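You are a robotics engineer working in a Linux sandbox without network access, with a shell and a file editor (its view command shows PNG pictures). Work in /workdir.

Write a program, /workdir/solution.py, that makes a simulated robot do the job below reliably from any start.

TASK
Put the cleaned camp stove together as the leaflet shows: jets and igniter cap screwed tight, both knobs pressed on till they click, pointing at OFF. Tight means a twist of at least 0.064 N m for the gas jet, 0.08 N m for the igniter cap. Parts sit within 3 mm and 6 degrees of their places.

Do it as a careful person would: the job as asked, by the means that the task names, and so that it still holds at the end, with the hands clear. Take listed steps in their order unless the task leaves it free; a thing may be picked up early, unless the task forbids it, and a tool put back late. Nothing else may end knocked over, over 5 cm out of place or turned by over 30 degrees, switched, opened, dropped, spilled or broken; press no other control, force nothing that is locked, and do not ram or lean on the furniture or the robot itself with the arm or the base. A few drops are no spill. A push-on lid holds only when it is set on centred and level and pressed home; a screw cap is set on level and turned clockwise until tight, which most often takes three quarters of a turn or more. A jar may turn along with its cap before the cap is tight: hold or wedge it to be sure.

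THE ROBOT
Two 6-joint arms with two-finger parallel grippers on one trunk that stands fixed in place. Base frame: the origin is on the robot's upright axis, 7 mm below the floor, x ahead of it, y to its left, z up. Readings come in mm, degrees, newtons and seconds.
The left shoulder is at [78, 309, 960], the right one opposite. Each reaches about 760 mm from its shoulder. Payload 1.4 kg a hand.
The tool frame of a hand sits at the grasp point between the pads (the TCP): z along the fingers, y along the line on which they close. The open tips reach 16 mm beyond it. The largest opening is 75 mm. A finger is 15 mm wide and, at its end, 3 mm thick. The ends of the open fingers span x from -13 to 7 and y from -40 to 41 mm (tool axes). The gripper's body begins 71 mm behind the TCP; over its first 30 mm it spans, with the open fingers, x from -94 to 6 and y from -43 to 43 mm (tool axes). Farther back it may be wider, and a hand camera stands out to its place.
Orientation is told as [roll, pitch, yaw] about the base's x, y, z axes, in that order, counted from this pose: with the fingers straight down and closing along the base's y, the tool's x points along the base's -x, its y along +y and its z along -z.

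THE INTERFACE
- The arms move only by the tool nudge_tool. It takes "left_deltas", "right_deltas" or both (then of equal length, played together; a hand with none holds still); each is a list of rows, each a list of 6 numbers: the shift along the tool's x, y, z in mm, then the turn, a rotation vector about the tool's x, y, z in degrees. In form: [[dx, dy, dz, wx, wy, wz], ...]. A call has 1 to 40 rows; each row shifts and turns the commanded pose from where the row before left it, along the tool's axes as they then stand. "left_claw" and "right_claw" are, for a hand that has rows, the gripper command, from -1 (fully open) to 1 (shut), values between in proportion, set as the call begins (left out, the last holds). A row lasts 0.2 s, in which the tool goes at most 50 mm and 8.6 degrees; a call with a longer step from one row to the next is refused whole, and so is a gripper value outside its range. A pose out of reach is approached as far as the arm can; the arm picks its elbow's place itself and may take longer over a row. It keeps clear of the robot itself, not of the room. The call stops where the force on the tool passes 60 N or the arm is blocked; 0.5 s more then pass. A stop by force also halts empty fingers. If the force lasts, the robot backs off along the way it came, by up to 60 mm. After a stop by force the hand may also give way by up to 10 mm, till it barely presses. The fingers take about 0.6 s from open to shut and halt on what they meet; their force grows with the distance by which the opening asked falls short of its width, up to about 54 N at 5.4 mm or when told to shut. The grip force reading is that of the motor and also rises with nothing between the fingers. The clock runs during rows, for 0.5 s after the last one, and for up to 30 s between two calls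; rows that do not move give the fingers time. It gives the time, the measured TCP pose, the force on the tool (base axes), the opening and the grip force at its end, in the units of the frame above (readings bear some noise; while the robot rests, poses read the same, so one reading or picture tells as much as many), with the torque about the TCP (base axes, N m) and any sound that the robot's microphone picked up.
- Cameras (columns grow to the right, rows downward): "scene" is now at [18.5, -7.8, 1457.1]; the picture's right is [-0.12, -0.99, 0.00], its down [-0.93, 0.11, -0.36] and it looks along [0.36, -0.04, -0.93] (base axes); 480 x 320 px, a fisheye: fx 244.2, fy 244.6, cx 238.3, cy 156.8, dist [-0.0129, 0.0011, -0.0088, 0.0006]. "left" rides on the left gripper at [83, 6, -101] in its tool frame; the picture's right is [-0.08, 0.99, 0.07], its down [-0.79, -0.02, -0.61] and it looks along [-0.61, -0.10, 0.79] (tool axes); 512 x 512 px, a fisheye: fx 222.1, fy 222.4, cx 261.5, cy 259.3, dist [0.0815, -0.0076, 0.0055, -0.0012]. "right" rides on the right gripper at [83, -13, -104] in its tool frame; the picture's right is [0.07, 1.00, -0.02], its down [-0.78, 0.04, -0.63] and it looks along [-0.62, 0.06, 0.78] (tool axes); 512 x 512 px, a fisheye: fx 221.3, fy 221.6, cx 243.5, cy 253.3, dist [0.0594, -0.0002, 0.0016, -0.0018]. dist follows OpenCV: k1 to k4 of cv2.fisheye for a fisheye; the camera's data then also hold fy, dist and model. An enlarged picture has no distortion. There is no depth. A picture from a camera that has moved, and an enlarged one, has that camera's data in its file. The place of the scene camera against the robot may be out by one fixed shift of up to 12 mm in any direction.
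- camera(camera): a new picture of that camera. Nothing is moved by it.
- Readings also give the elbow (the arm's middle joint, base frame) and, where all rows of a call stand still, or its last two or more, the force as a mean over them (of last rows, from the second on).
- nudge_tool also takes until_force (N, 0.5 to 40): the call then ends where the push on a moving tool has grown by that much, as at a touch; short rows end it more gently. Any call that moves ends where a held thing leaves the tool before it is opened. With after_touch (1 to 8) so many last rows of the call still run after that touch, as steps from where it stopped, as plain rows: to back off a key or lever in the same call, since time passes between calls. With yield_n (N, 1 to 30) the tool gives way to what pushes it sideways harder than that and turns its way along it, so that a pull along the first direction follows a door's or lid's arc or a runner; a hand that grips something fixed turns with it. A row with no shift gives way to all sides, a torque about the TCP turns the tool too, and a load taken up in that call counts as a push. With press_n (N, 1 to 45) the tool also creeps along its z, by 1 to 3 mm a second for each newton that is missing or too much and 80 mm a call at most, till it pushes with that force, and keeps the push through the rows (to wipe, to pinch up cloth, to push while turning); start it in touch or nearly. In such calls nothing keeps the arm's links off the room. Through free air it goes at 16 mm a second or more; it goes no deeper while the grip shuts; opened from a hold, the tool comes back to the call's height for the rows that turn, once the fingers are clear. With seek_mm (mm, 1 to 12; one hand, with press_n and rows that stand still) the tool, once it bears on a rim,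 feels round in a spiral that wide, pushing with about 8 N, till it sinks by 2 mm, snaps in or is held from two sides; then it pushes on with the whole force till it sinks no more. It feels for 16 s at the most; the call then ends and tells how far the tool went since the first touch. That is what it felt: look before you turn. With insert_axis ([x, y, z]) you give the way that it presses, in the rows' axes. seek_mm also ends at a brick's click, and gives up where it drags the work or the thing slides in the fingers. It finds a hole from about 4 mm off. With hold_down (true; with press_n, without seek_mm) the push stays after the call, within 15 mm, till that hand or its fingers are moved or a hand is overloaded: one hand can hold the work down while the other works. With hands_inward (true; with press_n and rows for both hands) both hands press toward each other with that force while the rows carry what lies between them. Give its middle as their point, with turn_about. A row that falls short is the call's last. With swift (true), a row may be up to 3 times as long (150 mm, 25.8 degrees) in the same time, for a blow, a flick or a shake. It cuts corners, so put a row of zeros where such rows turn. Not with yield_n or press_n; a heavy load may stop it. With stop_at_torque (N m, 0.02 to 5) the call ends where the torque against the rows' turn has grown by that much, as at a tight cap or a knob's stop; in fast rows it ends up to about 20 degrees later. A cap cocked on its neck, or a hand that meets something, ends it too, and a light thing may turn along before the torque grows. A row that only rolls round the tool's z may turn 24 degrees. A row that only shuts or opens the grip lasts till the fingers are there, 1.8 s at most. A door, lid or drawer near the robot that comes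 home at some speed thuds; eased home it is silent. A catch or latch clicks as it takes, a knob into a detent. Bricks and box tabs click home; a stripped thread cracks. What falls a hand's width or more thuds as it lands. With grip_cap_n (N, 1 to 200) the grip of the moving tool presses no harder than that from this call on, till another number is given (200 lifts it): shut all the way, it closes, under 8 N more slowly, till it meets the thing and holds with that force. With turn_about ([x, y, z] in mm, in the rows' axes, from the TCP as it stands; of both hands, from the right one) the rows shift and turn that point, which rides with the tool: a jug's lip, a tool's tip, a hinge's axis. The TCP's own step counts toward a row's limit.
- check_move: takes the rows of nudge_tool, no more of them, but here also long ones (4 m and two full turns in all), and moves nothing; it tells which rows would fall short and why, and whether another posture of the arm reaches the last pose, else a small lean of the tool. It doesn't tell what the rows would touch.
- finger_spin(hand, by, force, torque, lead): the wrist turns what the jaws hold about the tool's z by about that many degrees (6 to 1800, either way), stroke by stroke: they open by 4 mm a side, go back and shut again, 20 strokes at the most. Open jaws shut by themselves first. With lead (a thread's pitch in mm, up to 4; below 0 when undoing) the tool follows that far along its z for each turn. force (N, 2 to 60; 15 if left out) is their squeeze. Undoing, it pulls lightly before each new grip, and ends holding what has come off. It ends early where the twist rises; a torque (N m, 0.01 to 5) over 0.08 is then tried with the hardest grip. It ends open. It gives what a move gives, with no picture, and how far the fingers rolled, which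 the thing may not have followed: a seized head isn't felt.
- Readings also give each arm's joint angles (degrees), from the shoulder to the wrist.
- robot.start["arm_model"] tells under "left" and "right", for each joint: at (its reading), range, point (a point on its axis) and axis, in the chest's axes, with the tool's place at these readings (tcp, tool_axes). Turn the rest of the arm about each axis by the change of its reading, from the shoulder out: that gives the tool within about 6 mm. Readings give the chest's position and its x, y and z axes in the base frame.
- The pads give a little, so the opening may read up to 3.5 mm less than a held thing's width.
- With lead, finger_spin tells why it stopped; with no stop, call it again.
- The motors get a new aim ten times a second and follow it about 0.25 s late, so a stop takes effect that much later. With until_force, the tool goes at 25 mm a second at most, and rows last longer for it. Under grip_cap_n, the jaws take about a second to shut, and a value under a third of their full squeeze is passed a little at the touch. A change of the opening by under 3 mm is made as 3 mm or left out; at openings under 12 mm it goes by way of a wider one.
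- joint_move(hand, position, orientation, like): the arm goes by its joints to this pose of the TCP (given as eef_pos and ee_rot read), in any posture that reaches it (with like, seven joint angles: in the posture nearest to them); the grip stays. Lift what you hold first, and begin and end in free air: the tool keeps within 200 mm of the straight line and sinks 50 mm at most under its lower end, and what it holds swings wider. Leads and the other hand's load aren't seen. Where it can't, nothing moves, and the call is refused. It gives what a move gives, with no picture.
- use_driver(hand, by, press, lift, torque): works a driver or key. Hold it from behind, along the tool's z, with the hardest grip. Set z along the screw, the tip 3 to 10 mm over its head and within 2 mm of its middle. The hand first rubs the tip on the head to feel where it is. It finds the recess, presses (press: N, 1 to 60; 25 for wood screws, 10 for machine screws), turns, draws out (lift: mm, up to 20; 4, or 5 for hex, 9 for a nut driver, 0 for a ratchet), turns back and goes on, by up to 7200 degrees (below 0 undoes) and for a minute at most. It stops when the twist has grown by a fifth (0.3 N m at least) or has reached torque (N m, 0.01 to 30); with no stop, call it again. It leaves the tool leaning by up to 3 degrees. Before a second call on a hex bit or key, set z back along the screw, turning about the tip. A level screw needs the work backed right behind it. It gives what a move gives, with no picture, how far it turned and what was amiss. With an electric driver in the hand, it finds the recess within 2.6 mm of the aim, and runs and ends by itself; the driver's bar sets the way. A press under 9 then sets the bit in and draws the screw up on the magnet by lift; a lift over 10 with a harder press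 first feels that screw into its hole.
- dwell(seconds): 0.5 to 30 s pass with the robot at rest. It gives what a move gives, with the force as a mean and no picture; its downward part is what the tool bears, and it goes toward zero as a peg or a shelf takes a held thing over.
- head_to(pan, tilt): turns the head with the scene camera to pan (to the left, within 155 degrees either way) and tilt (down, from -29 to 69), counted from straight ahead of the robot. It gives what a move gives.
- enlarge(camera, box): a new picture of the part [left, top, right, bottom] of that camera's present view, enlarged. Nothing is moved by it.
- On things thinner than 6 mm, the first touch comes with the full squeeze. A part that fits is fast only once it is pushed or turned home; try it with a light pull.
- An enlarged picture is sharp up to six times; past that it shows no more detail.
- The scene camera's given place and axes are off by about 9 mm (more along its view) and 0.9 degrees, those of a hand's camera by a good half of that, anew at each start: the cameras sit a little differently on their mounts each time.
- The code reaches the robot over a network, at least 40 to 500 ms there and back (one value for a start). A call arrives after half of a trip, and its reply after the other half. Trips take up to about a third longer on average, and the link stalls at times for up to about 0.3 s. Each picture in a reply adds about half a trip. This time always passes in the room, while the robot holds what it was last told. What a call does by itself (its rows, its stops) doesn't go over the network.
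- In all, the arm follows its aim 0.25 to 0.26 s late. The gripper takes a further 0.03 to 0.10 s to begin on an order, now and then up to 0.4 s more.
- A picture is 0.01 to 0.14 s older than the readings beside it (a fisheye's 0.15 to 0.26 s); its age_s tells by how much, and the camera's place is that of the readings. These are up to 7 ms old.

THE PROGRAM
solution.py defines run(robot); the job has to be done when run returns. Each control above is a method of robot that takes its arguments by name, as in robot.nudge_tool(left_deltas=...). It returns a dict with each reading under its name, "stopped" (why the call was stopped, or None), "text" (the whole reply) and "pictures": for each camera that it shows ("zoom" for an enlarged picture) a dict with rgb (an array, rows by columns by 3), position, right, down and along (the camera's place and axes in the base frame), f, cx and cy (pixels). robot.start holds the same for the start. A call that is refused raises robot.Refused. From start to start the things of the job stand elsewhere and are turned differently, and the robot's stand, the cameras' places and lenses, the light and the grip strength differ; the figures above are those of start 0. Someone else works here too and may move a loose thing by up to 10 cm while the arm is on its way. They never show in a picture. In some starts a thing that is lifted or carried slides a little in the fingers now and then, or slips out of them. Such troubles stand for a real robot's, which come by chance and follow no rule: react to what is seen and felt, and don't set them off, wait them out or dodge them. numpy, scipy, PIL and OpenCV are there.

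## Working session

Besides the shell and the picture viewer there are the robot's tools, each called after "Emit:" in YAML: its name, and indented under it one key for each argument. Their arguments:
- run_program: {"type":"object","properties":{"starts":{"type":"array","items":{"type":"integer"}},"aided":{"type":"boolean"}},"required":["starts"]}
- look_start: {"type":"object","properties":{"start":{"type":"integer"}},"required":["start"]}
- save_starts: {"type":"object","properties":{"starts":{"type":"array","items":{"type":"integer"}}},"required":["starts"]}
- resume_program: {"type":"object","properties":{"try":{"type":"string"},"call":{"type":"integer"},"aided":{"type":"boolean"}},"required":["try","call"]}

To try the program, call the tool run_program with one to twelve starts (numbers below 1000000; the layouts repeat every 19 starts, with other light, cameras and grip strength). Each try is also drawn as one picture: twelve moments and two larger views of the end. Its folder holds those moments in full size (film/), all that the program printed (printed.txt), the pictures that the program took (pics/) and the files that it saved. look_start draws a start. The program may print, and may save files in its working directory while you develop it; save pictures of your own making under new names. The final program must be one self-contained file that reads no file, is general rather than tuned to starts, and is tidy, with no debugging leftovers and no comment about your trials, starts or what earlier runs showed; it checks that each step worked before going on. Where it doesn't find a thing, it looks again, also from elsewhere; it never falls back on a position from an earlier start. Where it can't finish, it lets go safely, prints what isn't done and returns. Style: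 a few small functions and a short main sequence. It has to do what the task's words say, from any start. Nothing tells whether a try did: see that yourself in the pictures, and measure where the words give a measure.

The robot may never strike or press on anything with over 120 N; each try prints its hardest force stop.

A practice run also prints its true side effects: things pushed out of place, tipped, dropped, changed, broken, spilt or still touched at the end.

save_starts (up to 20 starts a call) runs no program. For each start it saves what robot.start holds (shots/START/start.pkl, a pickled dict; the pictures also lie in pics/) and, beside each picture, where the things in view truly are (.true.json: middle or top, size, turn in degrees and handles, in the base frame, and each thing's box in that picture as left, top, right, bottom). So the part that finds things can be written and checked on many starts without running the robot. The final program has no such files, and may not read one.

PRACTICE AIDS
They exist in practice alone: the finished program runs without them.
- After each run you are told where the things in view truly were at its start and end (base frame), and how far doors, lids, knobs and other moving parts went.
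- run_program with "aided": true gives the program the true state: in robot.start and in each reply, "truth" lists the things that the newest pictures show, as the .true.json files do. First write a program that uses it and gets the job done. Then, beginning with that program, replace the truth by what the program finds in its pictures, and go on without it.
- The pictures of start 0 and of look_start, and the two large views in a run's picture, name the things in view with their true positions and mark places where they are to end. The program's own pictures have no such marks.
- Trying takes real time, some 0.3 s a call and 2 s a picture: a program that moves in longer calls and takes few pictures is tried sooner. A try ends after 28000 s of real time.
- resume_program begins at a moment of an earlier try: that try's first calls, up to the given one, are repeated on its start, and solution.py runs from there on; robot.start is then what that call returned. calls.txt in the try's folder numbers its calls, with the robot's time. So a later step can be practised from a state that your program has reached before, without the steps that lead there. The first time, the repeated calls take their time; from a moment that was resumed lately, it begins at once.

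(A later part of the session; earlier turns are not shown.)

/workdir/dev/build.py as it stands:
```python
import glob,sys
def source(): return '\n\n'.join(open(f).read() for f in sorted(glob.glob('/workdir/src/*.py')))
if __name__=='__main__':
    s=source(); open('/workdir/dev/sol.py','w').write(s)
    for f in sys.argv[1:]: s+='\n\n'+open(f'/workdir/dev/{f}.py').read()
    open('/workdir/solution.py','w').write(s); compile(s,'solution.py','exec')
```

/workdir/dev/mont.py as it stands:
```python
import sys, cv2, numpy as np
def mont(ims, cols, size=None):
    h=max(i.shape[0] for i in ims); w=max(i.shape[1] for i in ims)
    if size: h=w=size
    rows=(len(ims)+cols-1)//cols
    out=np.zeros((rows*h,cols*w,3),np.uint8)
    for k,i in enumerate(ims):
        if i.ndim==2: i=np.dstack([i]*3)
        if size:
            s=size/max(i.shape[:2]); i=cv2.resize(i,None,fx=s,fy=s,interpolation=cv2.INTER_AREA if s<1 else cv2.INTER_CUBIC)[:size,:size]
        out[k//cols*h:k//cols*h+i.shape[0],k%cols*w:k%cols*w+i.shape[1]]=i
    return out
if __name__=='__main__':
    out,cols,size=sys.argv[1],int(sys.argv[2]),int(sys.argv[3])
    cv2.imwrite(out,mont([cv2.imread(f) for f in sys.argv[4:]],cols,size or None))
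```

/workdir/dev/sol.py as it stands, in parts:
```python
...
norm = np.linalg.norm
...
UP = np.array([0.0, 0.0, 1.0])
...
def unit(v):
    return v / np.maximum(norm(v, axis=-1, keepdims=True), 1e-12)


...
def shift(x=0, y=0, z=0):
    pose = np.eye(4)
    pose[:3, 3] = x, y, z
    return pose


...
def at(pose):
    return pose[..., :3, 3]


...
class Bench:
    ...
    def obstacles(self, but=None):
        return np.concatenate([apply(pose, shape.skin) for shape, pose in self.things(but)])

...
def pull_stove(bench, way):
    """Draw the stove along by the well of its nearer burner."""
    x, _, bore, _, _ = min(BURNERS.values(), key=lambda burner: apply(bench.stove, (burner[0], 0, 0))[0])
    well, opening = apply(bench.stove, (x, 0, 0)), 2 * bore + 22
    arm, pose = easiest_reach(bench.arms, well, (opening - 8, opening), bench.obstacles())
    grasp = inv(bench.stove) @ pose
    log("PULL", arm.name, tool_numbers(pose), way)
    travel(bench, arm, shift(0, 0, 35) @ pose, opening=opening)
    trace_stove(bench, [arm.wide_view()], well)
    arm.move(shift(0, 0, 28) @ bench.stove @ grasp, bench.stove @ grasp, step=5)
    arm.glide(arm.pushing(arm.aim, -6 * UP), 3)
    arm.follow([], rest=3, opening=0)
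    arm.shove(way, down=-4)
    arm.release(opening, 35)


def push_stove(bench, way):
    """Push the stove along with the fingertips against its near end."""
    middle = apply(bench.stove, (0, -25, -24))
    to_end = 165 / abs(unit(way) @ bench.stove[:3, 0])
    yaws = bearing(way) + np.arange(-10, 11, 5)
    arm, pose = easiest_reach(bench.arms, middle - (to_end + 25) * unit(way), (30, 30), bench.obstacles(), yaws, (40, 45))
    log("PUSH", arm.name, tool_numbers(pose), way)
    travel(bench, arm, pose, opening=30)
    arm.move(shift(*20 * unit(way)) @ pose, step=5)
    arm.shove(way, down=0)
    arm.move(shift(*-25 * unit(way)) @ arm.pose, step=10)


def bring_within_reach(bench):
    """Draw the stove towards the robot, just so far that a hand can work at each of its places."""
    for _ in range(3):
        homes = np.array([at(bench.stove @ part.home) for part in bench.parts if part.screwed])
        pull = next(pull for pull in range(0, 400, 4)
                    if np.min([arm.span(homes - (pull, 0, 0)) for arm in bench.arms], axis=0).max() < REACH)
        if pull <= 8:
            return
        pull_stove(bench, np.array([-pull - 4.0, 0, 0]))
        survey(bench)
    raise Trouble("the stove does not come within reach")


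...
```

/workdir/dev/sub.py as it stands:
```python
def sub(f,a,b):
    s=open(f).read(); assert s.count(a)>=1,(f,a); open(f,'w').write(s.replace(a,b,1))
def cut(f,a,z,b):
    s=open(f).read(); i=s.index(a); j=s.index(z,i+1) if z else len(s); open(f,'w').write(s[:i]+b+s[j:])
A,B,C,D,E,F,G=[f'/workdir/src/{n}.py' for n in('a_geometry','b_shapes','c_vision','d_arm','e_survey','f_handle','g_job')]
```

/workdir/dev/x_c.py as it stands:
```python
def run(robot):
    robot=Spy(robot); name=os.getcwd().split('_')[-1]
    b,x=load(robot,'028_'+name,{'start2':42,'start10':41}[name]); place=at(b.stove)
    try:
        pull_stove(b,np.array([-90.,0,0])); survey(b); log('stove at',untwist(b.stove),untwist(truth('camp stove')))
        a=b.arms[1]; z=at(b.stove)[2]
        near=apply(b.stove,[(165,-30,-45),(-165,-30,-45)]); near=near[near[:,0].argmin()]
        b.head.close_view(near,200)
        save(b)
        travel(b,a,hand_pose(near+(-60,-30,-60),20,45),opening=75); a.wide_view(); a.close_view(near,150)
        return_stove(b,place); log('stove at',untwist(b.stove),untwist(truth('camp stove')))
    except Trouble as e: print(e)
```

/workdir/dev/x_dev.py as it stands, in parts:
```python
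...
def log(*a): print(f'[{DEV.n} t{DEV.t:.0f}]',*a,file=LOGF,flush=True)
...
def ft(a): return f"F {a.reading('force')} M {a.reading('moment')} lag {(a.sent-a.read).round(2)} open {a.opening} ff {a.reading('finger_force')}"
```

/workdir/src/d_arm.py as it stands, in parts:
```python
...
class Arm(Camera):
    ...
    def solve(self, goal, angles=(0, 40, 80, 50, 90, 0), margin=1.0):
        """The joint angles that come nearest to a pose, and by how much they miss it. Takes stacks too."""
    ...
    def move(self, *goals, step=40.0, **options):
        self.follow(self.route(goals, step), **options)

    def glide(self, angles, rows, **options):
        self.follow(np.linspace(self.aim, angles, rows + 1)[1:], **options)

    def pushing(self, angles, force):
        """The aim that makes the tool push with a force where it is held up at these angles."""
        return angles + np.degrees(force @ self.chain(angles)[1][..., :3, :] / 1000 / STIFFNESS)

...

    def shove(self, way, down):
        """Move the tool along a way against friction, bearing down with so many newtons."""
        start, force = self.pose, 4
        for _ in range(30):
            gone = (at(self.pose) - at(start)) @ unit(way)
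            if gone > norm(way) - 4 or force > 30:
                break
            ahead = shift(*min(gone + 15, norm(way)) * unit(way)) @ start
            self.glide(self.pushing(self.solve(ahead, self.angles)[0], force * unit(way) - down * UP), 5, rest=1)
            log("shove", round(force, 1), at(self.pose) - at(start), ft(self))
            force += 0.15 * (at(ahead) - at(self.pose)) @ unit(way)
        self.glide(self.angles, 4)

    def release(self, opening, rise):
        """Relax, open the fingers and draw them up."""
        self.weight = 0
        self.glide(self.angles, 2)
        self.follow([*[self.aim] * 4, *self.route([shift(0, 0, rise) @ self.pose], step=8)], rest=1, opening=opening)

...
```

Emit:
resume_program:
  try: "028_start10"
  call: 41
  aided: true

```text
start 10: the program ran to its end; ended at 178 s after 112 calls; force stops 0; side effects: none; picture: runs/029_start10/film.png
truly, at the start (base frame, mm): camp stove middle [624.0, -59.0, 793.0], turned 1.0 degrees; small burner head middle [514.0, 254.0, 771.0], turned -8.0 degrees; small flame ring middle [432.0, 335.0, 771.0], turned 110.0 degrees; small burner cap middle [451.0, 270.0, 768.0], turned 175.0 degrees; pan support middle [650.0, 238.0, 787.0], turned -117.0 degrees; large burner head middle [572.0, -327.0, 771.0], turned -2.0 degrees; large flame ring middle [485.0, -314.0, 771.0], turned 71.0 degrees; large burner cap middle [496.0, -394.0, 768.0], turned -122.0 degrees; pan support middle [685.0, -337.0, 787.0], turned -12.0 degrees; gas jet middle [535.0, 189.0, 768.0], turned 22.0 degrees; gas knob middle [453.0, 175.0, 774.0], turned 49.0 degrees; gas knob middle [470.0, -237.0, 774.0], turned -153.0 degrees; igniter cap middle [515.0, 321.0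, 770.0], turned 138.0 degrees; beige parts tray middle [574.0, 255.0, 762.0], turned -92.0 degrees
truly, at the end (base frame, mm): camp stove middle [617.0, -63.0, 793.0], turned -1.0 degrees; small burner head middle [514.0, 254.0, 771.0], turned -8.0 degrees; small flame ring middle [432.0, 335.0, 771.0], turned 110.0 degrees; small burner cap middle [451.0, 270.0, 768.0], turned 175.0 degrees; pan support middle [650.0, 238.0, 787.0], turned -117.0 degrees; large burner head middle [572.0, -327.0, 771.0], turned -2.0 degrees; large flame ring middle [485.0, -314.0, 771.0], turned 71.0 degrees; large burner cap middle [496.0, -394.0, 768.0], turned -122.0 degrees; pan support middle [685.0, -337.0, 787.0], turned -12.0 degrees; gas jet middle [535.0, 189.0, 768.0], turned 22.0 degrees; gas knob middle [453.0, 175.0, 774.0], turned 49.0 degrees; gas knob middle [470.0, -237.0, 774.0], turned -153.0 degrees; igniter cap middle [515.0, 321.0, 770.0], turned 138.0 degrees; beige parts tray middle [600.0, -332.0, 762.0], turned -91.0 degrees; beige parts tray middle [574.0, 255.0, 762.0], turned -92.0 degrees
```

```bash
cd /workdir && dev/L 029_start10 | grep -v "spot\|again" | cut -c1-150 | sed 's/M \[[^]]*\]//'; ls runs/029_start10/pics | grep -v json | tr '\n' ' '
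```

```text
[41 t0] PULL right [537.86 -44.35 822.46  -0.   -25.    30.  ] [-90.   0.   0.]
[47 t77] shove 4 [-2.16  1.27  2.61] F [12.9  1.6 -6.6]  lag [ 1.7  -2.17  0.56  5.47 -1.47  1.4 ] open 42.8 ff 57.8
[48 t79] shove 5.9 [-3.66  0.94  1.89] F [12.4 -0.4 -7.7]  lag [ 2.13 -1.97  0.64  8.7  -2.34  1.71] open 42.8 ff 57.5
[49 t80] shove 8.0 [-4.36  1.23  1.78] F [16.8  0.9 -5.7]  lag [ 2.53 -1.84  1.   11.34 -3.25  2.08] open 42.8 ff 57.9
[50 t82] shove 10.1 [-5.25  1.21  1.76] F [17.7  0.6 -5.9]  lag [ 2.95 -1.47  1.33 13.9  -4.15  2.37] open 42.8 ff 58.0
[51 t84] shove 12.2 [-5.85  1.71  1.25] F [18.5 -0.4 -6.3]  lag [ 3.32 -1.54  1.91 16.38 -5.12  2.71] open 42.8 ff 57.8
[52 t86] shove 14.4 [-6.75  1.59  0.84] F [19.6 -1.4 -6.6]  lag [ 3.72 -1.04  2.14 19.06 -6.15  2.98] open 42.8 ff 58.2
[53 t88] shove 16.5 [-7.64  1.58  0.83] F [20.4 -1.4 -6.7]  lag [ 4.12 -0.85  2.36 21.74 -7.1   3.35] open 42.8 ff 58.5
[54 t89] shove 18.6 [-9.94  1.75  0.9 ] F [25.9 -0.4 -6.9]  lag [ 4.46 -0.82  3.05 23.62 -8.    3.66] open 42.8 ff 57.4
[55 t91] shove 20.5 [-15.91   0.85   0.35] F [24.9 -1.2 -5.8]  lag [ 4.68 -0.7   3.3  25.04 -9.01  3.97] open 42.8 ff 57.9
[56 t93] shove 21.9 [-25.78  -0.52   0.58] F [23.5 -0.7 -3.9]  lag [ 4.8  -0.2   3.16 25.92 -9.97  4.11] open 42.8 ff 58.1
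[57 t94] shove 22.6 [-38.24  -1.72   0.18] F [21.8 -1.3 -5.1]  lag [  4.86  -0.24   3.74  25.05 -10.69   4.23] open 42.8 ff 57.8
[58 t96] shove 23.0 [-48.52  -2.68   0.1 ] F [24.5 -2.7 -4.7]  lag [  5.15  -0.24   3.86  25.68 -11.11   4.47] open 42.8 ff 58.1
[59 t98] shove 23.7 [-59.68  -3.16  -0.2 ] F [24.6 -2.6 -5.9]  lag [  5.26  -0.18   4.08  26.02 -11.76   4.53] open 42.8 ff 58.0
[60 t100] shove 24.3 [-74.23  -3.87  -0.22] F [26.2 -1.1 -6.1]  lag [  5.2    0.21   3.8   26.1  -12.47   4.35] open 42.7 ff 58.0
[61 t102] shove 24.4 [-88.47  -4.99  -1.03] F [24.6 -3.3 -3.5]  lag [  5.32   0.1    3.91  25.77 -12.39   4.26] open 42.7 ff 57.7
[69 t112] stove [np.float64(0.68), np.float64(0.27)]
[86 t112] stove at [547.73 -43.76 802.32   0.     0.     2.2 ] [546.36 -43.71 805.     0.     0.     2.  ]
[87 t112] STATE 87
[95 t126] stove [np.float64(0.68), np.float64(0.27)]
[112 t126] PUSH left [351.66 -75.45 795.05   0.   -40.    -7.69] [75.93  3.07  0.  ]
[115 t139] shove 4 [ 1.26  2.2  -0.  ] F [-11.2   3.7   3.4]  lag [-2.61  1.42 -1.86 -4.42  3.02 -1.16] open 29.8 ff 0.1
[116 t141] shove 6.0 [2.14 2.49 0.33] F [-13.3   0.6   5.1]  lag [-3.15  1.13 -1.68 -6.61  4.63 -1.13] open 29.8 ff 0.1
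[117 t143] shove 8.2 [2.83 3.09 0.65] F [-16.2   3.3   3.7]  lag [-3.72  0.75 -1.91 -8.35  6.06 -1.39] open 29.8 ff 0.1
[118 t145] shove 10.3 [3.52 3.48 1.05] F [-18.3   2.    2.3]  lag [-4.3   0.33 -2.26 -9.89  7.52 -1.57] open 29.6 ff 0.1
[119 t146] shove 12.5 [4.51 3.67 1.26] F [-18.4  -0.1   2.5]  lag [ -4.87  -0.22  -2.45 -11.5    8.95  -1.69] open 29.5 ff 0.0
[120 t148] shove 14.6 [5.   4.07 1.65] F [-22.2   1.1   2. ]  lag [ -5.46  -0.41  -2.97 -12.87  10.43  -1.86] open 29.5 ff 0.1
[121 t150] shove 16.7 [5.79 4.76 1.45] F [-27.6   5.    2.9]  lag [ -6.02  -0.55  -3.49 -14.15  11.85  -1.97] open 29.5 ff 0.1
[122 t152] shove 18.9 [6.58 4.86 1.96] F [-27.3   2.5   0.5]  lag [ -6.59  -0.68  -3.6  -15.98  13.3   -2.3 ] open 29.5 ff 0.1
[123 t154] shove 21.0 [7.37 4.95 2.37] F [-29.2   2.7   2.4]  lag [ -7.2   -0.83  -3.75 -17.76  14.63  -2.72] open 29.4 ff 0.1
[124 t155] shove 23.1 [8.26 5.44 2.56] F [-31.5   2.6   0.9]  lag [ -7.77  -0.85  -4.27 -19.07  16.02  -2.92] open 29.4 ff 0.1
[125 t157] shove 25.2 [19.17  8.45  5.42] F [-28.9   2.3   0.2]  lag [ -7.38  -1.01  -4.24 -19.98  16.84  -2.98] open 29.5 ff 0.1
[126 t159] shove 25.8 [20.05  8.87  4.43] F [-38.    5.5   6.3]  lag [ -8.6    0.49  -4.53 -22.72  15.82  -4.11] open 29.6 ff 0.0
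[127 t161] shove 27.9 [42.43 12.19  6.06] F [-25.2  -2.7   1. ]  lag [ -7.19  -0.51  -4.68 -20.79  17.23  -3.01] open 29.5 ff 0.0
[128 t163] shove 26.8 [57.73 17.22  1.56] F [-29.4   4.1  -0.4]  lag [ -7.49  -0.66  -4.45 -22.51  14.41  -2.72] open 29.6 ff 0.0
[129 t165] shove 26.7 [79.1  19.36  4.71] F [-24.1  -3.6   1. ]  lag [ -6.79  -0.64  -4.05 -23.02  14.08  -2.72] open 29.6 ff 0.0
[136 t173] stove [np.float64(0.68), np.float64(0.27)]
[153 t173] stove at [615.61 -43.75 807.4    0.     0.    -1.3 ] [617.32 -44.7  805.     0.     0.    -1.  ]
053_right.png 084_scene.png 085_zoom.png 086_zoom.png 087_zoom.png 088_zoom.png 089_zoom.png 090_zoom.png 091_zoom.png 092_zoom.png 093_zoom.png 094_zoom.png 095_zoom.png 096_zoom.png 097_zoom.png 098_zoom.png 099_zoom.png 100_zoom.png 101_zoom.png 102_zoom.png 103_zoom.png 104_zoom.png 107_right.png 108_zoom.png 111_scene.png 112_zoom.png 113_zoom.png 114_zoom.png 115_zoom.png 116_zoom.png 117_zoom.png 118_zoom.png 119_zoom.png 120_zoom.png 121_zoom.png 122_zoom.png 123_zoom.png 124_zoom.png 125_zoom.png 126_zoom.png 127_zoom.png 128_zoom.png 129_zoom.png 130_zoom.png 157_scene.png 158_zoom.png 159_zoom.png 160_zoom.png 161_zoom.png 162_zoom.png 163_zoom.png 164_zoom.png 165_zoom.png 166_zoom.png 167_zoom.png 168_zoom.png 169_zoom.png 170_zoom.png 171_zoom.png 172_zoom.png 173_zoom.png 174_zoom.png 175_zoom.png 176_zoom.png 
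```

```bash
cd /workdir && python3 dev/mont.py /tmp/m.png 3 600 runs/029_start10/pics/{104_zoom,107_right,108_zoom}.png
```

```text
(no output)
```

View /tmp/m.png

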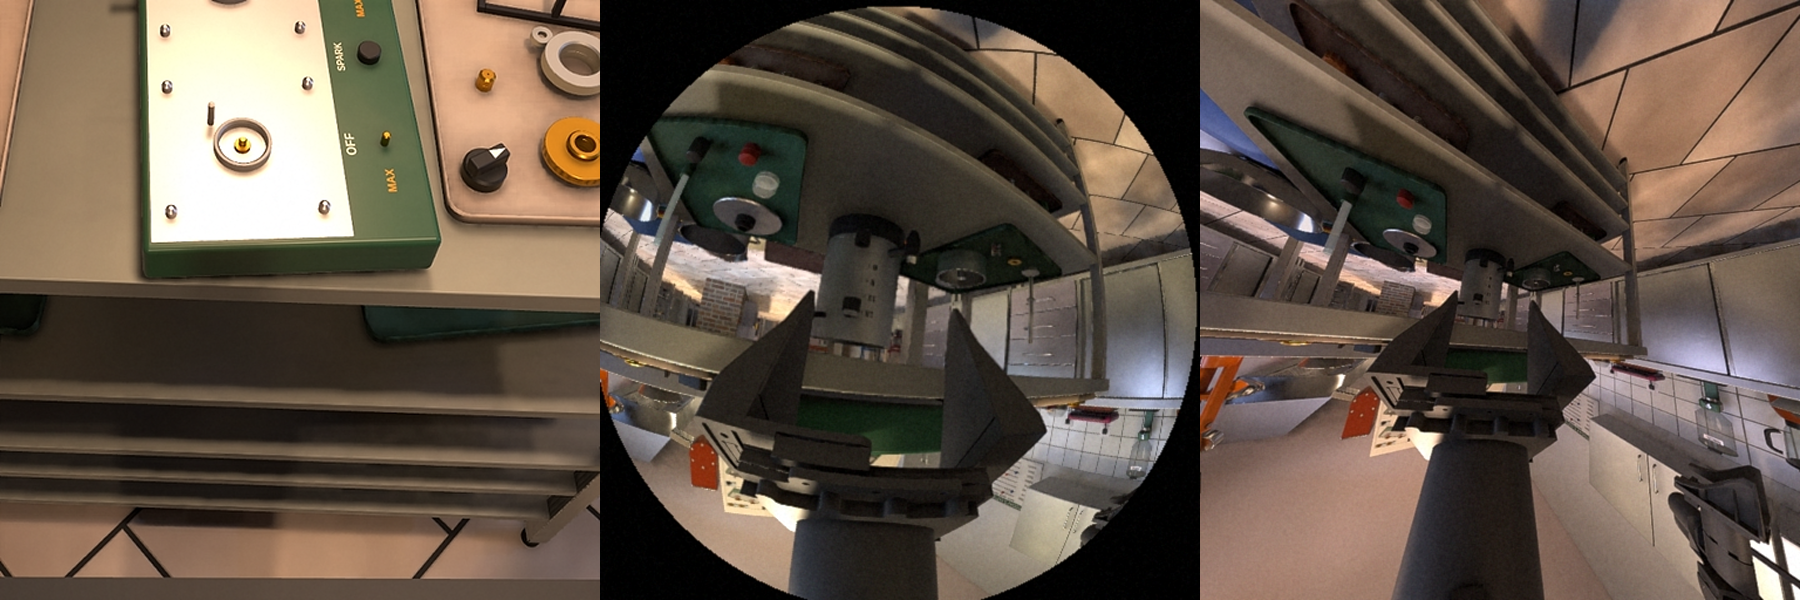

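```bash
cd /workdir && PYTHONPATH=dev python3 - <<'E'
from sub import *
cut(D,"    def shove","    def release",'''    def shove(self, way, lift):
        """Move the tool along a level way against friction, with so large a share of the force upwards too."""
        start, force, heading = self.pose, 4, unit(way)
        for _ in range(30):
            moved = at(self.pose) - at(start)
            if moved @ heading > norm(way) or abs(moved[2]) > 12 or force > 36:
                break
            ahead = (moved @ heading + 15) * heading
            angles = self.solve(shift(*ahead) @ start, self.angles)[0]
            self.glide(self.pushing(angles, force * (heading + lift * UP)), 4, rest=1)
            log("shove", round(force, 1), at(self.pose) - at(start), ft(self))
            force += 0.15 * (at(start) + ahead - at(self.pose)) @ heading
        self.glide(self.angles, 6)

''')
sub(G,"arm.shove(way, down=-4)","arm.shove(way, lift=0.35)")
sub(G,"arm.shove(way, down=0)","arm.shove(way, lift=-0.05)")
E
sed -i 's/(-60,-30,-60)/(-70,-30,-22)/' dev/x_c.py; python3 dev/build.py x_dev x_c
```

```text
(no output)
```

Emit:
resume_program:
  try: "028_start2"
  call: 42
  aided: true

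```text
start 2: the program ran to its end; ended at 140 s after 42 calls; force stops 0; side effects: none; picture: runs/030_start2/film.png
truly, at the start (base frame, mm): camp stove middle [641.0, -65.0, 781.0], turned -162.0 degrees; small burner head middle [584.0, 240.0, 759.0], turned 65.0 degrees; small flame ring middle [514.0, 200.0, 759.0], turned -112.0 degrees; small burner cap middle [504.0, 296.0, 756.0], turned -90.0 degrees; pan support middle [717.0, 229.0, 775.0], turned 98.0 degrees; large burner head middle [558.0, -351.0, 759.0], turned -29.0 degrees; large flame ring middle [479.0, -447.0, 759.0], turned 29.0 degrees; large burner cap middle [480.0, -373.0, 756.0], turned -5.0 degrees; pan support middle [696.0, -362.0, 775.0], turned -85.0 degrees; gas jet middle [595.0, 141.0, 756.0], turned -27.0 degrees; gas knob middle [518.0, 134.0, 762.0], turned -89.0 degrees; gas jet middle [542.0, -277.0, 756.0], turned -20.0 degrees; gas knob middle [479.0, -265.0, 762.0], turned -165.0 degrees; igniter cap middle [552.0, 295.0, 758.0], turned -57.0 degrees
truly, at the end (base frame, mm): camp stove middle [558.0, -71.0, 781.0], turned -167.0 degrees; small burner head middle [584.0, 240.0, 759.0], turned 65.0 degrees; small flame ring middle [514.0, 200.0, 759.0], turned -112.0 degrees; small burner cap middle [504.0, 296.0, 756.0], turned -90.0 degrees; pan support middle [717.0, 229.0, 775.0], turned 98.0 degrees; large burner head middle [558.0, -351.0, 759.0], turned -29.0 degrees; large flame ring middle [479.0, -447.0, 759.0], turned 29.0 degrees; large burner cap middle [480.0, -373.0, 756.0], turned -5.0 degrees; pan support middle [696.0, -362.0, 775.0], turned -85.0 degrees; gas knob middle [518.0, 134.0, 762.0], turned -89.0 degrees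; gas jet middle [542.0, -277.0, 756.0], turned -20.0 degrees; gas knob middle [479.0, -265.0, 762.0], turned -165.0 degrees; igniter cap middle [552.0, 295.0, 758.0], turned -57.0 degrees; beige parts tray middle [609.0, -364.0, 750.0], turned -88.0 degrees; tap button middle [521.0, -281.0, 495.0], turned -95.0 degrees
a pose was out of reach
```

```bash
cd /workdir && dev/L 030_start2 | grep -v "spot\|again" | cut -c1-250 | sed 's/M \[[^]]*\].*//'; ls runs/030_start2/pics | grep -v json | tail -3; python3 dev/mont.py /tmp/m.png 1 700 $(ls runs/030_start2/pics/*.png | tail -1)
```

```text
[42 t0] PULL right [ 565.4  -108.93  810.43   -0.    -20.     20.  ] [-90.   0.   0.]
[48 t95] shove 4 [-6.33  4.6   2.54] F [ 8.4  1.5 -1.9] 
[49 t97] shove 5.3 [-9.32  5.51  2.25] F [10.9  1.4 -3.8] 
[50 t99] shove 7.1 [-14.66   6.15   2.58] F [12.5  2.1 -3.9] 
[51 t101] shove 8.6 [-25.34   6.28   2.36] F [ 9.9  0.9 -2.8] 
[52 t103] shove 9.2 [-36.19   6.04   2.45] F [10.4  1.1 -2.4] 
[53 t104] shove 9.8 [-50.12   6.67   2.56] F [12.1  2.  -1.8] 
[54 t106] shove 10.0 [-64.42   6.07   2.73] F [11.   1.2 -2.3] 
[55 t108] shove 10.1 [-80.99   5.55   2.75] F [10.2  1.9 -2.2] 
[56 t110] shove 9.9 [-95.16   5.37   2.86] F [11.7  1.9 -1.9] 
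[64 t121] stove [np.float64(0.22), np.float64(0.71)]
[81 t121] stove at [ 561.92  -88.74  792.65   -0.     -0.   -166.89] [ 562.12  -88.83  793.     -0.     -0.   -167.  ]
[82 t121] STATE 82
[83 t139]   TEXT nudge_tool right hand out of reach, approached as far as the arm can: row 14 (row 14: the arm would meet the robot's body; short by 31.0 mm and 0.0 degrees)
a pose was out of reach
097_zoom.png
098_zoom.png
099_zoom.png
```

View /tmp/m.png

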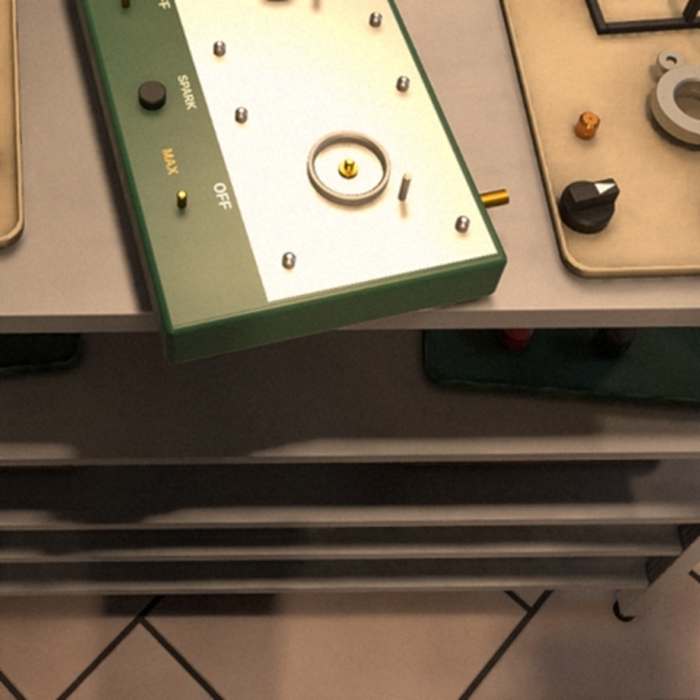

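```bash
cd /workdir && PYTHONPATH=dev python3 - <<'E'
from sub import *
sub(G,"(to_end + 25) * unit(way), (30, 30), bench.obstacles(), yaws, (40, 45))","(to_end + 20) * unit(way), (30, 30), bench.obstacles(), yaws, [40])")
sub(G,"arm.move(shift(*20 * unit(way)) @ pose, step=5)","arm.move(shift(*18 * unit(way)) @ pose, step=5)")
sub(G,"np.array([-pull - 4.0, 0, 0])","np.array([-pull - 6.0, 0, 0])")
E
python3 dev/build.py x_dev x_a
```

```text
(no output)
```

Emit:
run_program:
  starts: [2,10]
  aided: true

```text
start 2: the program ran to its end; ended at 1687 s after 886 calls; force stops 0; side effects: stove left tray tipped; stove base on the floor; stove head small on the floor; stove crown small on the floor; stove cap small on the floor; stove grate small on the floor; picture: runs/031_start2/film.png
truly, at the start (base frame, mm): camp stove middle [641.0, -65.0, 781.0], turned -162.0 degrees; small burner head middle [584.0, 240.0, 759.0], turned 65.0 degrees; small flame ring middle [514.0, 200.0, 759.0], turned -112.0 degrees; small burner cap middle [504.0, 296.0, 756.0], turned -90.0 degrees; pan support middle [717.0, 229.0, 775.0], turned 98.0 degrees; large burner head middle [558.0, -351.0, 759.0], turned -29.0 degrees; large flame ring middle [479.0, -447.0, 759.0], turned 29.0 degrees; large burner cap middle [480.0, -373.0, 756.0], turned -5.0 degrees; pan support middle [696.0, -362.0, 775.0], turned -85.0 degrees; gas jet middle [595.0, 141.0, 756.0], turned -27.0 degrees; gas knob middle [518.0, 134.0, 762.0], turned -89.0 degrees; gas jet middle [542.0, -277.0, 756.0], turned -20.0 degrees; gas knob middle [479.0, -265.0, 762.0], turned -165.0 degrees; igniter cap middle [552.0, 295.0, 758.0], turned -57.0 degrees
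truly, at the end (base frame, mm): camp stove middle [170.0, 380.0, 57.0], turned -62.0 degrees; small burner head middle [-80.0, 493.0, 7.0], turned -17.0 degrees; small flame ring middle [-839.0, 1263.0, 4.0], turned -72.0 degrees; small burner cap middle [-3192.0, -1589.0, 1.0], turned 17.0 degrees; pan support middle [185.0, 326.0, 33.0], turned 71.0 degrees; large burner head middle [301.0, 246.0, 4.0], turned 87.0 degrees; large flame ring middle [303.0, 334.0, 4.0], turned 69.0 degrees; large burner cap middle [135.0, 115.0, 54.0], turned 157.0 degrees; pan support middle [-58.0, 459.0, 20.0], turned 86.0 degrees; gas knob middle [215.0, 483.0, 8.0], turned -62.0 degrees; gas knob middle [479.0, -281.0, 762.0], turned -160.0 degrees; igniter cap middle [251.0, 415.0, 36.0], turned -140.0 degrees; beige parts tray middle [614.0, -366.0, 750.0], turned -89.0 degrees
Stopped because the stove is not in sight. Not put on: large gas knob.

start 10: the program ran to its end; ended at 1042 s after 658 calls; force stops 0; side effects: stove leaflet on the floor; picture: runs/031_start10/film.png
truly, at the start (base frame, mm): camp stove middle [624.0, -59.0, 793.0], turned 1.0 degrees; small burner head middle [514.0, 254.0, 771.0], turned -8.0 degrees; small flame ring middle [432.0, 335.0, 771.0], turned 110.0 degrees; small burner cap middle [451.0, 270.0, 768.0], turned 175.0 degrees; pan support middle [650.0, 238.0, 787.0], turned -117.0 degrees; large burner head middle [572.0, -327.0, 771.0], turned -2.0 degrees; large flame ring middle [485.0, -314.0, 771.0], turned 71.0 degrees; large burner cap middle [496.0, -394.0, 768.0], turned -122.0 degrees; pan support middle [685.0, -337.0, 787.0], turned -12.0 degrees; gas jet middle [535.0, 189.0, 768.0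], turned 22.0 degrees; gas knob middle [453.0, 175.0, 774.0], turned 49.0 degrees; gas knob middle [470.0, -237.0, 774.0], turned -153.0 degrees; igniter cap middle [515.0, 321.0, 770.0], turned 138.0 degrees; beige parts tray middle [574.0, 255.0, 762.0], turned -92.0 degrees
truly, at the end (base frame, mm): camp stove middle [524.0, -73.0, 793.0], turned -2.0 degrees; small burner head middle [446.0, -48.0, 816.0], turned -3.0 degrees; small flame ring middle [442.0, -52.0, 830.0], turned 100.0 degrees; small burner cap middle [442.0, -53.0, 843.0], turned 145.0 degrees; pan support middle [442.0, -51.0, 832.0], turned 178.0 degrees; large burner head middle [609.0, -54.0, 816.0], turned -1.0 degrees; large flame ring middle [607.0, -57.0, 830.0], turned 91.0 degrees; large burner cap middle [607.0, -58.0, 843.0], turned -92.0 degrees; pan support middle [606.0, -57.0, 832.0], turned -2.0 degrees; gas knob middle [447.0, 181.0, 774.0], turned 48.0 degrees; gas knob middle [603.0, -163.0, 819.0], turned -1.0 degrees; igniter cap middle [521.0, -160.0, 815.0], turned 138.0 degrees; beige parts tray middle [600.0, -332.0, 762.0], turned -91.0 degrees; beige parts tray middle [575.0, 256.0, 762.0], turned -93.0 degrees
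Stopped because stopped in row 5 (right hand): the arm was blocked (hand on something outside); the commanded pose is now the measured one. Not put on: small gas knob, large gas knob.
```

```bash
cd /workdir && dev/L 031_start2 | grep "PLAN\|TROUBLE\|LEFT\|TEXT\|PULL\|weight\|snap\|tight" | cut -c1-190 | sed 's/ sc \[.*//; s/  */ /g'
```

```text
[42 t84] PULL right [ 565.4 -108.93 810.43 -0. -20. 20. ] [-102. 0. 0.]
[82 t126] PLAN small gas jet right 7.2 7.2 [ 536. -279. 771. 0. -40. 2.] HOME [619. -76. 820. 0. -40. 32.]
[128 t249] tight 1130 gap [-0.2 -0.2 -0.1 0. -0. 0. ] true [ 0. 0.1 -0.2 179. ]
[132 t257] TROUBLE the small gas jet is not where it was expected
[156 t270] PLAN small gas jet right 9.9 9.9 [608. -59. 820. 0. -40. 2.] HOME [619. -76. 820. 0. -40. 32.]
[208 t403] tight 1130 gap [-0. -0.3 0. -0.1 0. 0. ] true [ -0.2 -0.8 -0.2 179. ]
[212 t410] LEFT small gas jet gap [ 0. -0.2 0. -0.4 0. 0.1] true [ -0.2 -0.8 -0.2 179. ]
[212 t410] PLAN large gas jet left 4.4 4.4 [589. 142. 771. 0. -30. -5.] HOME [ 447. -105. 821. 0. -30. -19.]
[257 t526] tight 1200 gap [-0.7 0.3 -0.1 -0. -0.2 0.2] true [ 0.5 0.7 -0.2 128. ]
[261 t532] LEFT large gas jet gap [-0.5 0.2 -0.1 0.1 0.2 -0.4] true [ 0.5 0.7 -0.2 128. ]
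[261 t532] PLAN small burner head left inf 10.0 [583. 238. 771. 0. -20. -64.] STOPOVER [380. -14. 818. -0. -20. -10.]
[277 t570] PLAN small burner head right 5.0 5.0 [376. -9. 818. -0. -35. -10.] HOME [613. -85. 819. -0. -35. 61.]
[296 t609] LEFT small burner head gap [ 0. -0.1 -0.4 0.3 0. -0.1] true [1.3 1. 0. 0. ]
[296 t609] PLAN large burner head right 5.3 4.6 [ 555. -354. 771. 0. -5. 31.] STOPOVER [ 537. -305. 771. 0. -5. -60.]
[308 t646] PLAN large burner head right 1.8 1.8 [ 535. -305. 770. 0. 0. 71.] HOME [ 459. -110. 815. 0. -0. 20.]
[325 t673] TROUBLE the stove is not where it was expected
[356 t712] PLAN large burner head right 2.1 2.1 [397. -20. 815. 0. 0. 20.] HOME [ 456. -110. 815. 0. 0. 20.]
[369 t742] TROUBLE the stove is not where it was expected
[400 t781] PLAN large burner head right 2.3 2.3 [394. -20. 815. -0. -5. 40.] HOME [ 455. -111. 815. -0. -5. 40.]
[420 t828] LEFT large burner head gap [-0.2 -1.3 -1.1 -0. -0.3 0.2] true [-0.5 -0.2 0. 0. ]
[420 t828] PLAN small flame ring left inf 6.4 [512. 200. 773. -0. -5. -8.] STOPOVER [377. -15. 820. 0. -5. -50.]
[434 t857] TEXT nudge_tool stopped in row 4 (left hand): the held thing left the tool; the commanded pose is now the measured one
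[435 t858] TROUBLE stopped in row 4 (left hand): the held thing left the tool; the commanded pose is now the measured one
[455 t867] PLAN small flame ring left inf 6.5 [505. 196. 773. -0. -5. 3.] STOPOVER [384. -15. 819. 0. -5. -50.]
[467 t902] PLAN small flame ring right 3.9 3.9 [380. -14. 820. 0. -30. 30.] HOME [612. -84. 834. 0. -30. 30.]
[496 t955] LEFT small flame ring gap [-0.6 -0.6 -1.6 0.1 -0.4 -0. ] true [ 0.8 -0.9 -0.7 6. ]
[496 t955] PLAN large flame ring right 1.8 1.8 [ 481. -450. 773. 0. 0. -47.] HOME [ 457. -108. 833. 0. -0. 30.]
[514 t992] LEFT large flame ring gap [-0.2 0.2 -2.1 -0.1 -0.6 -0.2] true [ 0.5 0.7 -0.7 -83. ]
[514 t992] PLAN small burner cap left inf 9.0 [501. 297. 768. 0. -5. 4.] STOPOVER [375. -14. 815. 0. -5. -70.]
[527 t1024] PLAN small burner cap right 4.9 4.9 [371. -9. 815. 0. -30. -10.] HOME [603. -79. 846. -0. -30. 21.]
[554 t1076] LEFT small burner cap gap [-1.4 -0.2 -0.2 0. 0.2 -0.1] true [-2.2 -0.4 -0.7 36. ]
[554 t1076] PLAN large burner cap right 0.6 0.6 [ 482. -375. 768. 0. 0. -9.] HOME [ 465. -111. 843. -0. -1. 30.]
[571 t1104] TROUBLE the stove is not where it was expected
[592 t1127] PLAN large burner cap right 0.6 0.6 [ 489. -333. 768. 0. 0. -29.] HOME [ 456. -110. 844. 0. 0. 30.]
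[616 t1181] LEFT large burner cap gap [-0. -1.8 -1. -0.1 -0. -0.2] true [ 0. -2.3 -0.7 -96. ]
[616 t1181] PLAN small pan support right 3.0 3.0 [ 644. -368. 793. -0. -30. 5.] HOME [555. -88. 839. -0. -30. 11.]
[626 t1202] weight 4.474189890654925 [ 2.9 -3.55 3.98]
[627 t1204] weight 4.715393945089416 [ 0.11 -2.8 1.43]
[644 t1234] LEFT small pan support gap [ 0.2 -0.6 -1.1 -0.2 -0.2 0.1] true [ 0.8 -0.9 0. 90. ]
[644 t1234] PLAN large pan support left 4.1 4.1 [660. 221. 793. 0. -35. 8.] HOME [439. -51. 839. 0. -35. -80.]
[655 t1261] weight 3.5999194780438764 [-1.96 -1.92 -1.38]
[656 t1263] weight 3.712061538023999 [ 0.63 -2.46 0.77]
[667 t1280] LEFT large pan support gap [-0.2 -0.2 -0.7 -0.1 -0. -0.1] true [ -0.8 -1.1 0. -180. ]
[667 t1280] PLAN igniter cap left 3.2 3.2 [546. 296. 771. -0. -25. -6.] HOME [513. 11. 818. -1. -25. -39.]
[705 t1376] tight 1080 gap [-0. -0.4 0.1 -0.2 -0.1 0.3] true [ 0.8 0.2 0. 77. ]
[709 t1381] LEFT igniter cap gap [-0.6 -0.3 -0.1 -0.3 0.2 1.2] true [ 0.8 0.2 0. 77. ]
[709 t1381] PLAN small gas knob left 11.9 7.4 [517. 134. 768. 0. 0. -78.] STOPOVER [480. 305. 768. 0. 0. -80.]
[725 t1421] PLAN small gas knob left 4.4 4.4 [473. 301. 769. -0. -40. 20.] HOME [595. 32. 816. 0. -40. -60.]
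[763 t1483] TEXT nudge_tool stopped in row 5 (left hand): the arm was blocked (hand on something outside); the commanded pose is now the measured one
[766 t1487] TROUBLE stopped in row 5 (left hand): the arm was blocked (hand on something outside); the commanded pose is now the measured one
[779 t1497] PLAN small gas knob left 4.9 4.9 [595. 29. 813. -0. -40. -59.] HOME [594. 29. 813. 0. -40. -60.]
[794 t1528] TROUBLE the left hand is held up on its way
[795 t1533] TEXT nudge_tool heard: pop, thud, thud
[811 t1548] PLAN small gas knob left 2.5 2.5 [481. 302. 759. -0. -5. -75.] HOME [487. 223. 809. 0. -5. -70.]
[836 t1597] TEXT nudge_tool heard: snap
[836 t1597] snap at 12 F [ 0.7 0.9 13.3] M [-0.03 0. 0.02] lag [-0.13 3.55 2.55 -1.93 0.16 0.03] open 0.0 ff 42.2
[840 t1600] LEFT small gas knob gap [ 0.6 -0.5 1.1 -0. 0.7 -0.5] true [ 0.8 -0.9 10. 0. ]
[840 t1600] PLAN large gas knob right 4.5 4.5 [ 482. -270. 765. 0. -15. 66.] HOME [332. 168. 808. -2. -16. 70.]
[860 t1637] TEXT nudge_tool right hand out of reach, approached as far as the arm can: row 24 (row 24: joint 4 at its end (1 is at the shoulder); short by 20.0 mm and 5.0 degrees)
[861 t1638] TEXT joint_move heard: thud, thud, thud, thud
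[861 t1638] TROUBLE a pose was out of reach
[862 t1646] TEXT nudge_tool heard: thud, thud, thud, thud
```

```bash
cd /workdir && dev/L 031_start10 | grep "PLAN\|TROUBLE\|LEFT\|TEXT\|PULL\|weight\|snap\|tight" | cut -c1-190 | sed 's/ sc \[.*//; s/  */ /g'
```

```text
[41 t66] PULL right [537.86 -44.35 822.46 -0. -25. 30. ] [-90. 0. 0.]
[86 t110] PLAN large gas jet right 4.9 4.9 [ 549. -254. 780. 0. -40. 8.] HOME [608. -44. 829. -0. -40. 43.]
[134 t216] tight 1110 gap [ 0.1 0.4 -0.1 0.1 0.1 0. ] true [ 0.1 0.4 -0.2 112. ]
[138 t220] LEFT large gas jet gap [ 0.5 0.7 -0.3 0. -0. -0.1] true [ 0.1 0.4 -0.2 112. ]
[138 t220] PLAN small gas jet left 6.3 6.3 [535. 191. 780. -0. -25. -2.] HOME [443. -43. 836. 0. -25. -37.]
[175 t314] tight 1170 gap [ 0.8 0.3 -0.4 -0.2 -0.2 0.3] true [ -0.1 1. -0.2 -17. ]
[179 t318] LEFT small gas jet gap [ 0.2 0.3 -0.1 0.2 0.1 0. ] true [ -0.1 1. -0.2 -17. ]
[179 t318] PLAN large burner head right 3.6 3.6 [ 563. -334. 780. -0. -35. 18.] HOME [604. -43. 829. 0. -35. 22.]
[200 t349] LEFT large burner head gap [ 0.5 0.7 -0.6 -0. 0.1 -0.3] true [-1.3 -0.2 0. 0. ]
[200 t349] PLAN small burner head left 9.5 8.3 [514. 252. 779. 0. 0. -98.] STOPOVER [428. 97. 779. 0. 0. -60.]
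[213 t384] PLAN small burner head right 2.5 2.5 [429. 95. 780. 0. -20. 70.] HOME [444. -47. 831. 0. -20. 43.]
[234 t414] LEFT small burner head gap [-0.2 0.7 -1. -0.2 0.1 -0.3] true [-0.5 0.4 0. -1. ]
[234 t414] PLAN large flame ring right 3.8 3.8 [ 479. -315. 783. 0. -35. -2.] HOME [604. -40. 846. 1. -35. 23.]
[254 t437] LEFT large flame ring gap [-0. 0.2 -1. -0.1 0.3 0.1] true [-1. -0.5 -0.7 93. ]
[254 t437] PLAN small flame ring left 3.0 3.0 [435. 340. 779. 0. -20. 7.] HOME [443. -45. 848. 0. -20. 3.]
[281 t470] LEFT small flame ring gap [ 0.4 -0.3 -1.5 -0. 0.4 0.3] true [ -0.2 0. -0.7 102. ]
[281 t470] PLAN large burner cap right 3.8 3.8 [ 490. -394. 778. 0. -35. -12.] HOME [605. -42. 859. 0. -35. 22.]
[304 t500] LEFT large burner cap gap [ 0.5 1.6 -0.1 0.3 -0.5 0. ] true [ 1.1 1.4 -0.7 -91. ]
[304 t500] PLAN small burner cap left 2.3 2.3 [451. 273. 778. 0. -20. -3.] HOME [442. -43. 858. 0. -20. -27.]
[323 t528] LEFT small burner cap gap [ 0.2 -0.8 -0.5 -0.3 -0.3 -0. ] true [ 0.8 -1. -0.7 147. ]
[323 t528] PLAN large pan support right 3.6 3.6 [ 632. -327. 802. 0. -35. -12.] HOME [555. -43. 852. -0. -35. 3.]
[332 t546] weight 2.3839580059909693 [-3.84 -1.2 -9.08]
[333 t547] weight 2.5641766164977073 [ 0.96 -1.34 1.16]
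[335 t552] TROUBLE the right hand is held up on its way
[336 t558] TEXT nudge_tool heard: thud, thud
[355 t571] PLAN large pan support right 3.7 3.7 [ 409. -358. 803. 0. -30. 2.] HOME [558. -42. 848. 0. -30. 3.]
[365 t591] weight 1.9147013420696362 [-4.24 -2.05 -5.96]
[366 t592] weight 1.9427900722327422 [ 2.38 -2.66 0.09]
[377 t610] LEFT large pan support gap [ 0. -0.1 -0.7 0.1 0.2 -0.3] true [ 0. -0.6 0. -1. ]
[377 t610] PLAN small pan support left 3.4 3.4 [605. 277. 803. 0. -25. -39.] HOME [444. 9. 852. 0. -25. -87.]
[386 t627] weight 2.5670585421331555 [-3.34 2.56 -5.94]
[387 t628] weight 2.5462638485986724 [ 0.92 1.91 -0.1 ]
[398 t647] LEFT small pan support gap [-0.4 -0.6 -1. -0.3 0.3 0.1] true [ -0.1 1. 0. 180. ]
[398 t647] PLAN igniter cap left inf 5.6 [522. 326. 775. 0. 0. 7.] STOPOVER [416. 117. 780. 0. 0. -20.]
[410 t670] PLAN igniter cap right 3.5 3.5 [413. 115. 781. 0. -20. 50.] HOME [ 532. -153. 830. 0. -20. 82.]
[442 t752] TEXT nudge_tool stopped in row 22 (right hand): the held thing left the tool; the commanded pose is now the measured one
[452 t764] tight 1170 gap [-0.2 0.6 -0.2 0.4 -0.2 0.4] true [ -0.6 0.6 0. 140. ]
[456 t768] LEFT igniter cap gap [-0.1 0.2 0.5 0.2 -0.1 -0.3] true [ -0.6 0.6 0. 140. ]
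[456 t768] PLAN large gas knob right inf 7.2 [ 471. -237. 778. 0. 0. -63.] STOPOVER [ 468. -316. 778. 0. 0. 30.]
[468 t803] PLAN large gas knob right 4.9 4.9 [ 461. -316. 779. 0. -35. -0.] HOME [ 612. -153. 827. 0. -34. 62.]
[494 t838] TEXT nudge_tool heard: snap / stopped in row 5 (right hand): the arm was blocked (hand on something outside); the commanded pose is now the measured one
[497 t842] TROUBLE stopped in row 5 (right hand): the arm was blocked (hand on something outside); the commanded pose is now the measured one
[510 t850] PLAN large gas knob right 6.2 6.2 [ 618. -153. 815. 0. -40. 61.] HOME [ 619. -154. 815. 0. -40. 63.]
[519 t866] TEXT nudge_tool heard: pop
[546 t904] TEXT nudge_tool heard: snap / stopped in row 5 (right hand): the arm was blocked (hand on something outside); the commanded pose is now the measured one
[549 t908] TROUBLE stopped in row 5 (right hand): the arm was blocked (hand on something outside); the commanded pose is now the measured one
[562 t916] PLAN large gas knob right 5.9 5.9 [ 613. -160. 815. 0. -40. 61.] HOME [ 614. -160. 815. 0. -40. 61.]
[575 t936] TEXT nudge_tool heard: pop
[597 t966] TEXT nudge_tool heard: snap / stopped in row 5 (right hand): the arm was blocked (hand on something outside); the commanded pose is now the measured one
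[600 t970] TROUBLE stopped in row 5 (right hand): the arm was blocked (hand on something outside); the commanded pose is now the measured one
[613 t978] PLAN large gas knob right 6.0 6.0 [ 612. -166. 816. 0. -40. 57.] HOME [ 610. -165. 816. 0. -40. 60.]
[624 t996] TEXT nudge_tool heard: pop
[652 t1031] TEXT nudge_tool heard: snap / stopped in row 5 (right hand): the arm was blocked (hand on something outside); the commanded pose is now the measured one
[655 t1035] TROUBLE stopped in row 5 (right hand): the arm was blocked (hand on something outside); the commanded pose is now the measured one
```

```bash
cd /workdir && grep -n "" runs/031_start10/log.txt | awk -F'[][ ]' '$2>=323 && $2<=337' | cut -c1-200 | sed 's/  */ /g'; sed -n '330,338p' runs/031_start10/calls.txt | cut -c1-300; ls runs/031_start10/film
```

```text
277:[323 t528] fit#143 trace_stove 0.64 [ 0.66 -0.88 2.12 -0.02 -0.04 0.04]
278:[323 t528] fit#144 trace_part 0.63 [ 0.84 -1.7 1.36 -0.36 -0.45 0.02]
279:[323 t528] LEFT small burner cap gap [ 0.2 -0.8 -0.5 -0.3 -0.3 -0. ] true [ 0.8 -1. -0.7 147. ] sc [0.64 0.63]
280:[323 t528] STATE 323
281:[323 t528] PLAN large pan support right 3.6 3.6 [ 632. -327. 802. 0. -35. -12.] HOME [555. -43. 852. -0. -35. 3.]
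282:[326 t537] fit#145 trace_part 0.73 [ 1.8 1.43 5.54 -0.37 -0.48 0.27]
283:[329 t541] fit#146 trace_part 0.71 [ 0.75 0.34 -0.2 -0.43 -0.35 0.01]
284:[329 t541] seen large pan support [3.5 0.5 2.4 0.2 0.6] to go [ 0.64 -1.95 -1. ]
285:[332 t546] weight 2.3839580059909693 [-3.84 -1.2 -9.08]
286:[333 t547] weight 2.5641766164977073 [ 0.96 -1.34 1.16]
287:[334 t547] fit#147 trace_part 0.70 [ 0.87 1.03 0.8 -0.09 -0.16 -0.34]
288:[334 t547] held 5.6 [ 3.7 -0.3 4.5 -0.2 1.2] vs plan [-0.21 -1.36 -0.33 -0.76 0.4 -0.09]
289:[335 t552] TROUBLE the right hand is held up on its way
290:[336 t558] TEXT nudge_tool heard: thud, thud
330 542.5 s nudge_tool
331 544.0 s nudge_tool
332 545.6 s nudge_tool
333 547.2 s nudge_tool
334 547.2 s enlarge
335 551.9 s nudge_tool
336 558.1 s nudge_tool
337 560.5 s nudge_tool
338 561.6 s nudge_tool
00_0s.png
01_50s.png
02_90s.png
03_142s.png
04_206s.png
05_295s.png
06_406s.png
07_568s.png
08_717s.png
09_850s.png
10_966s.png
11_1042s.png
```

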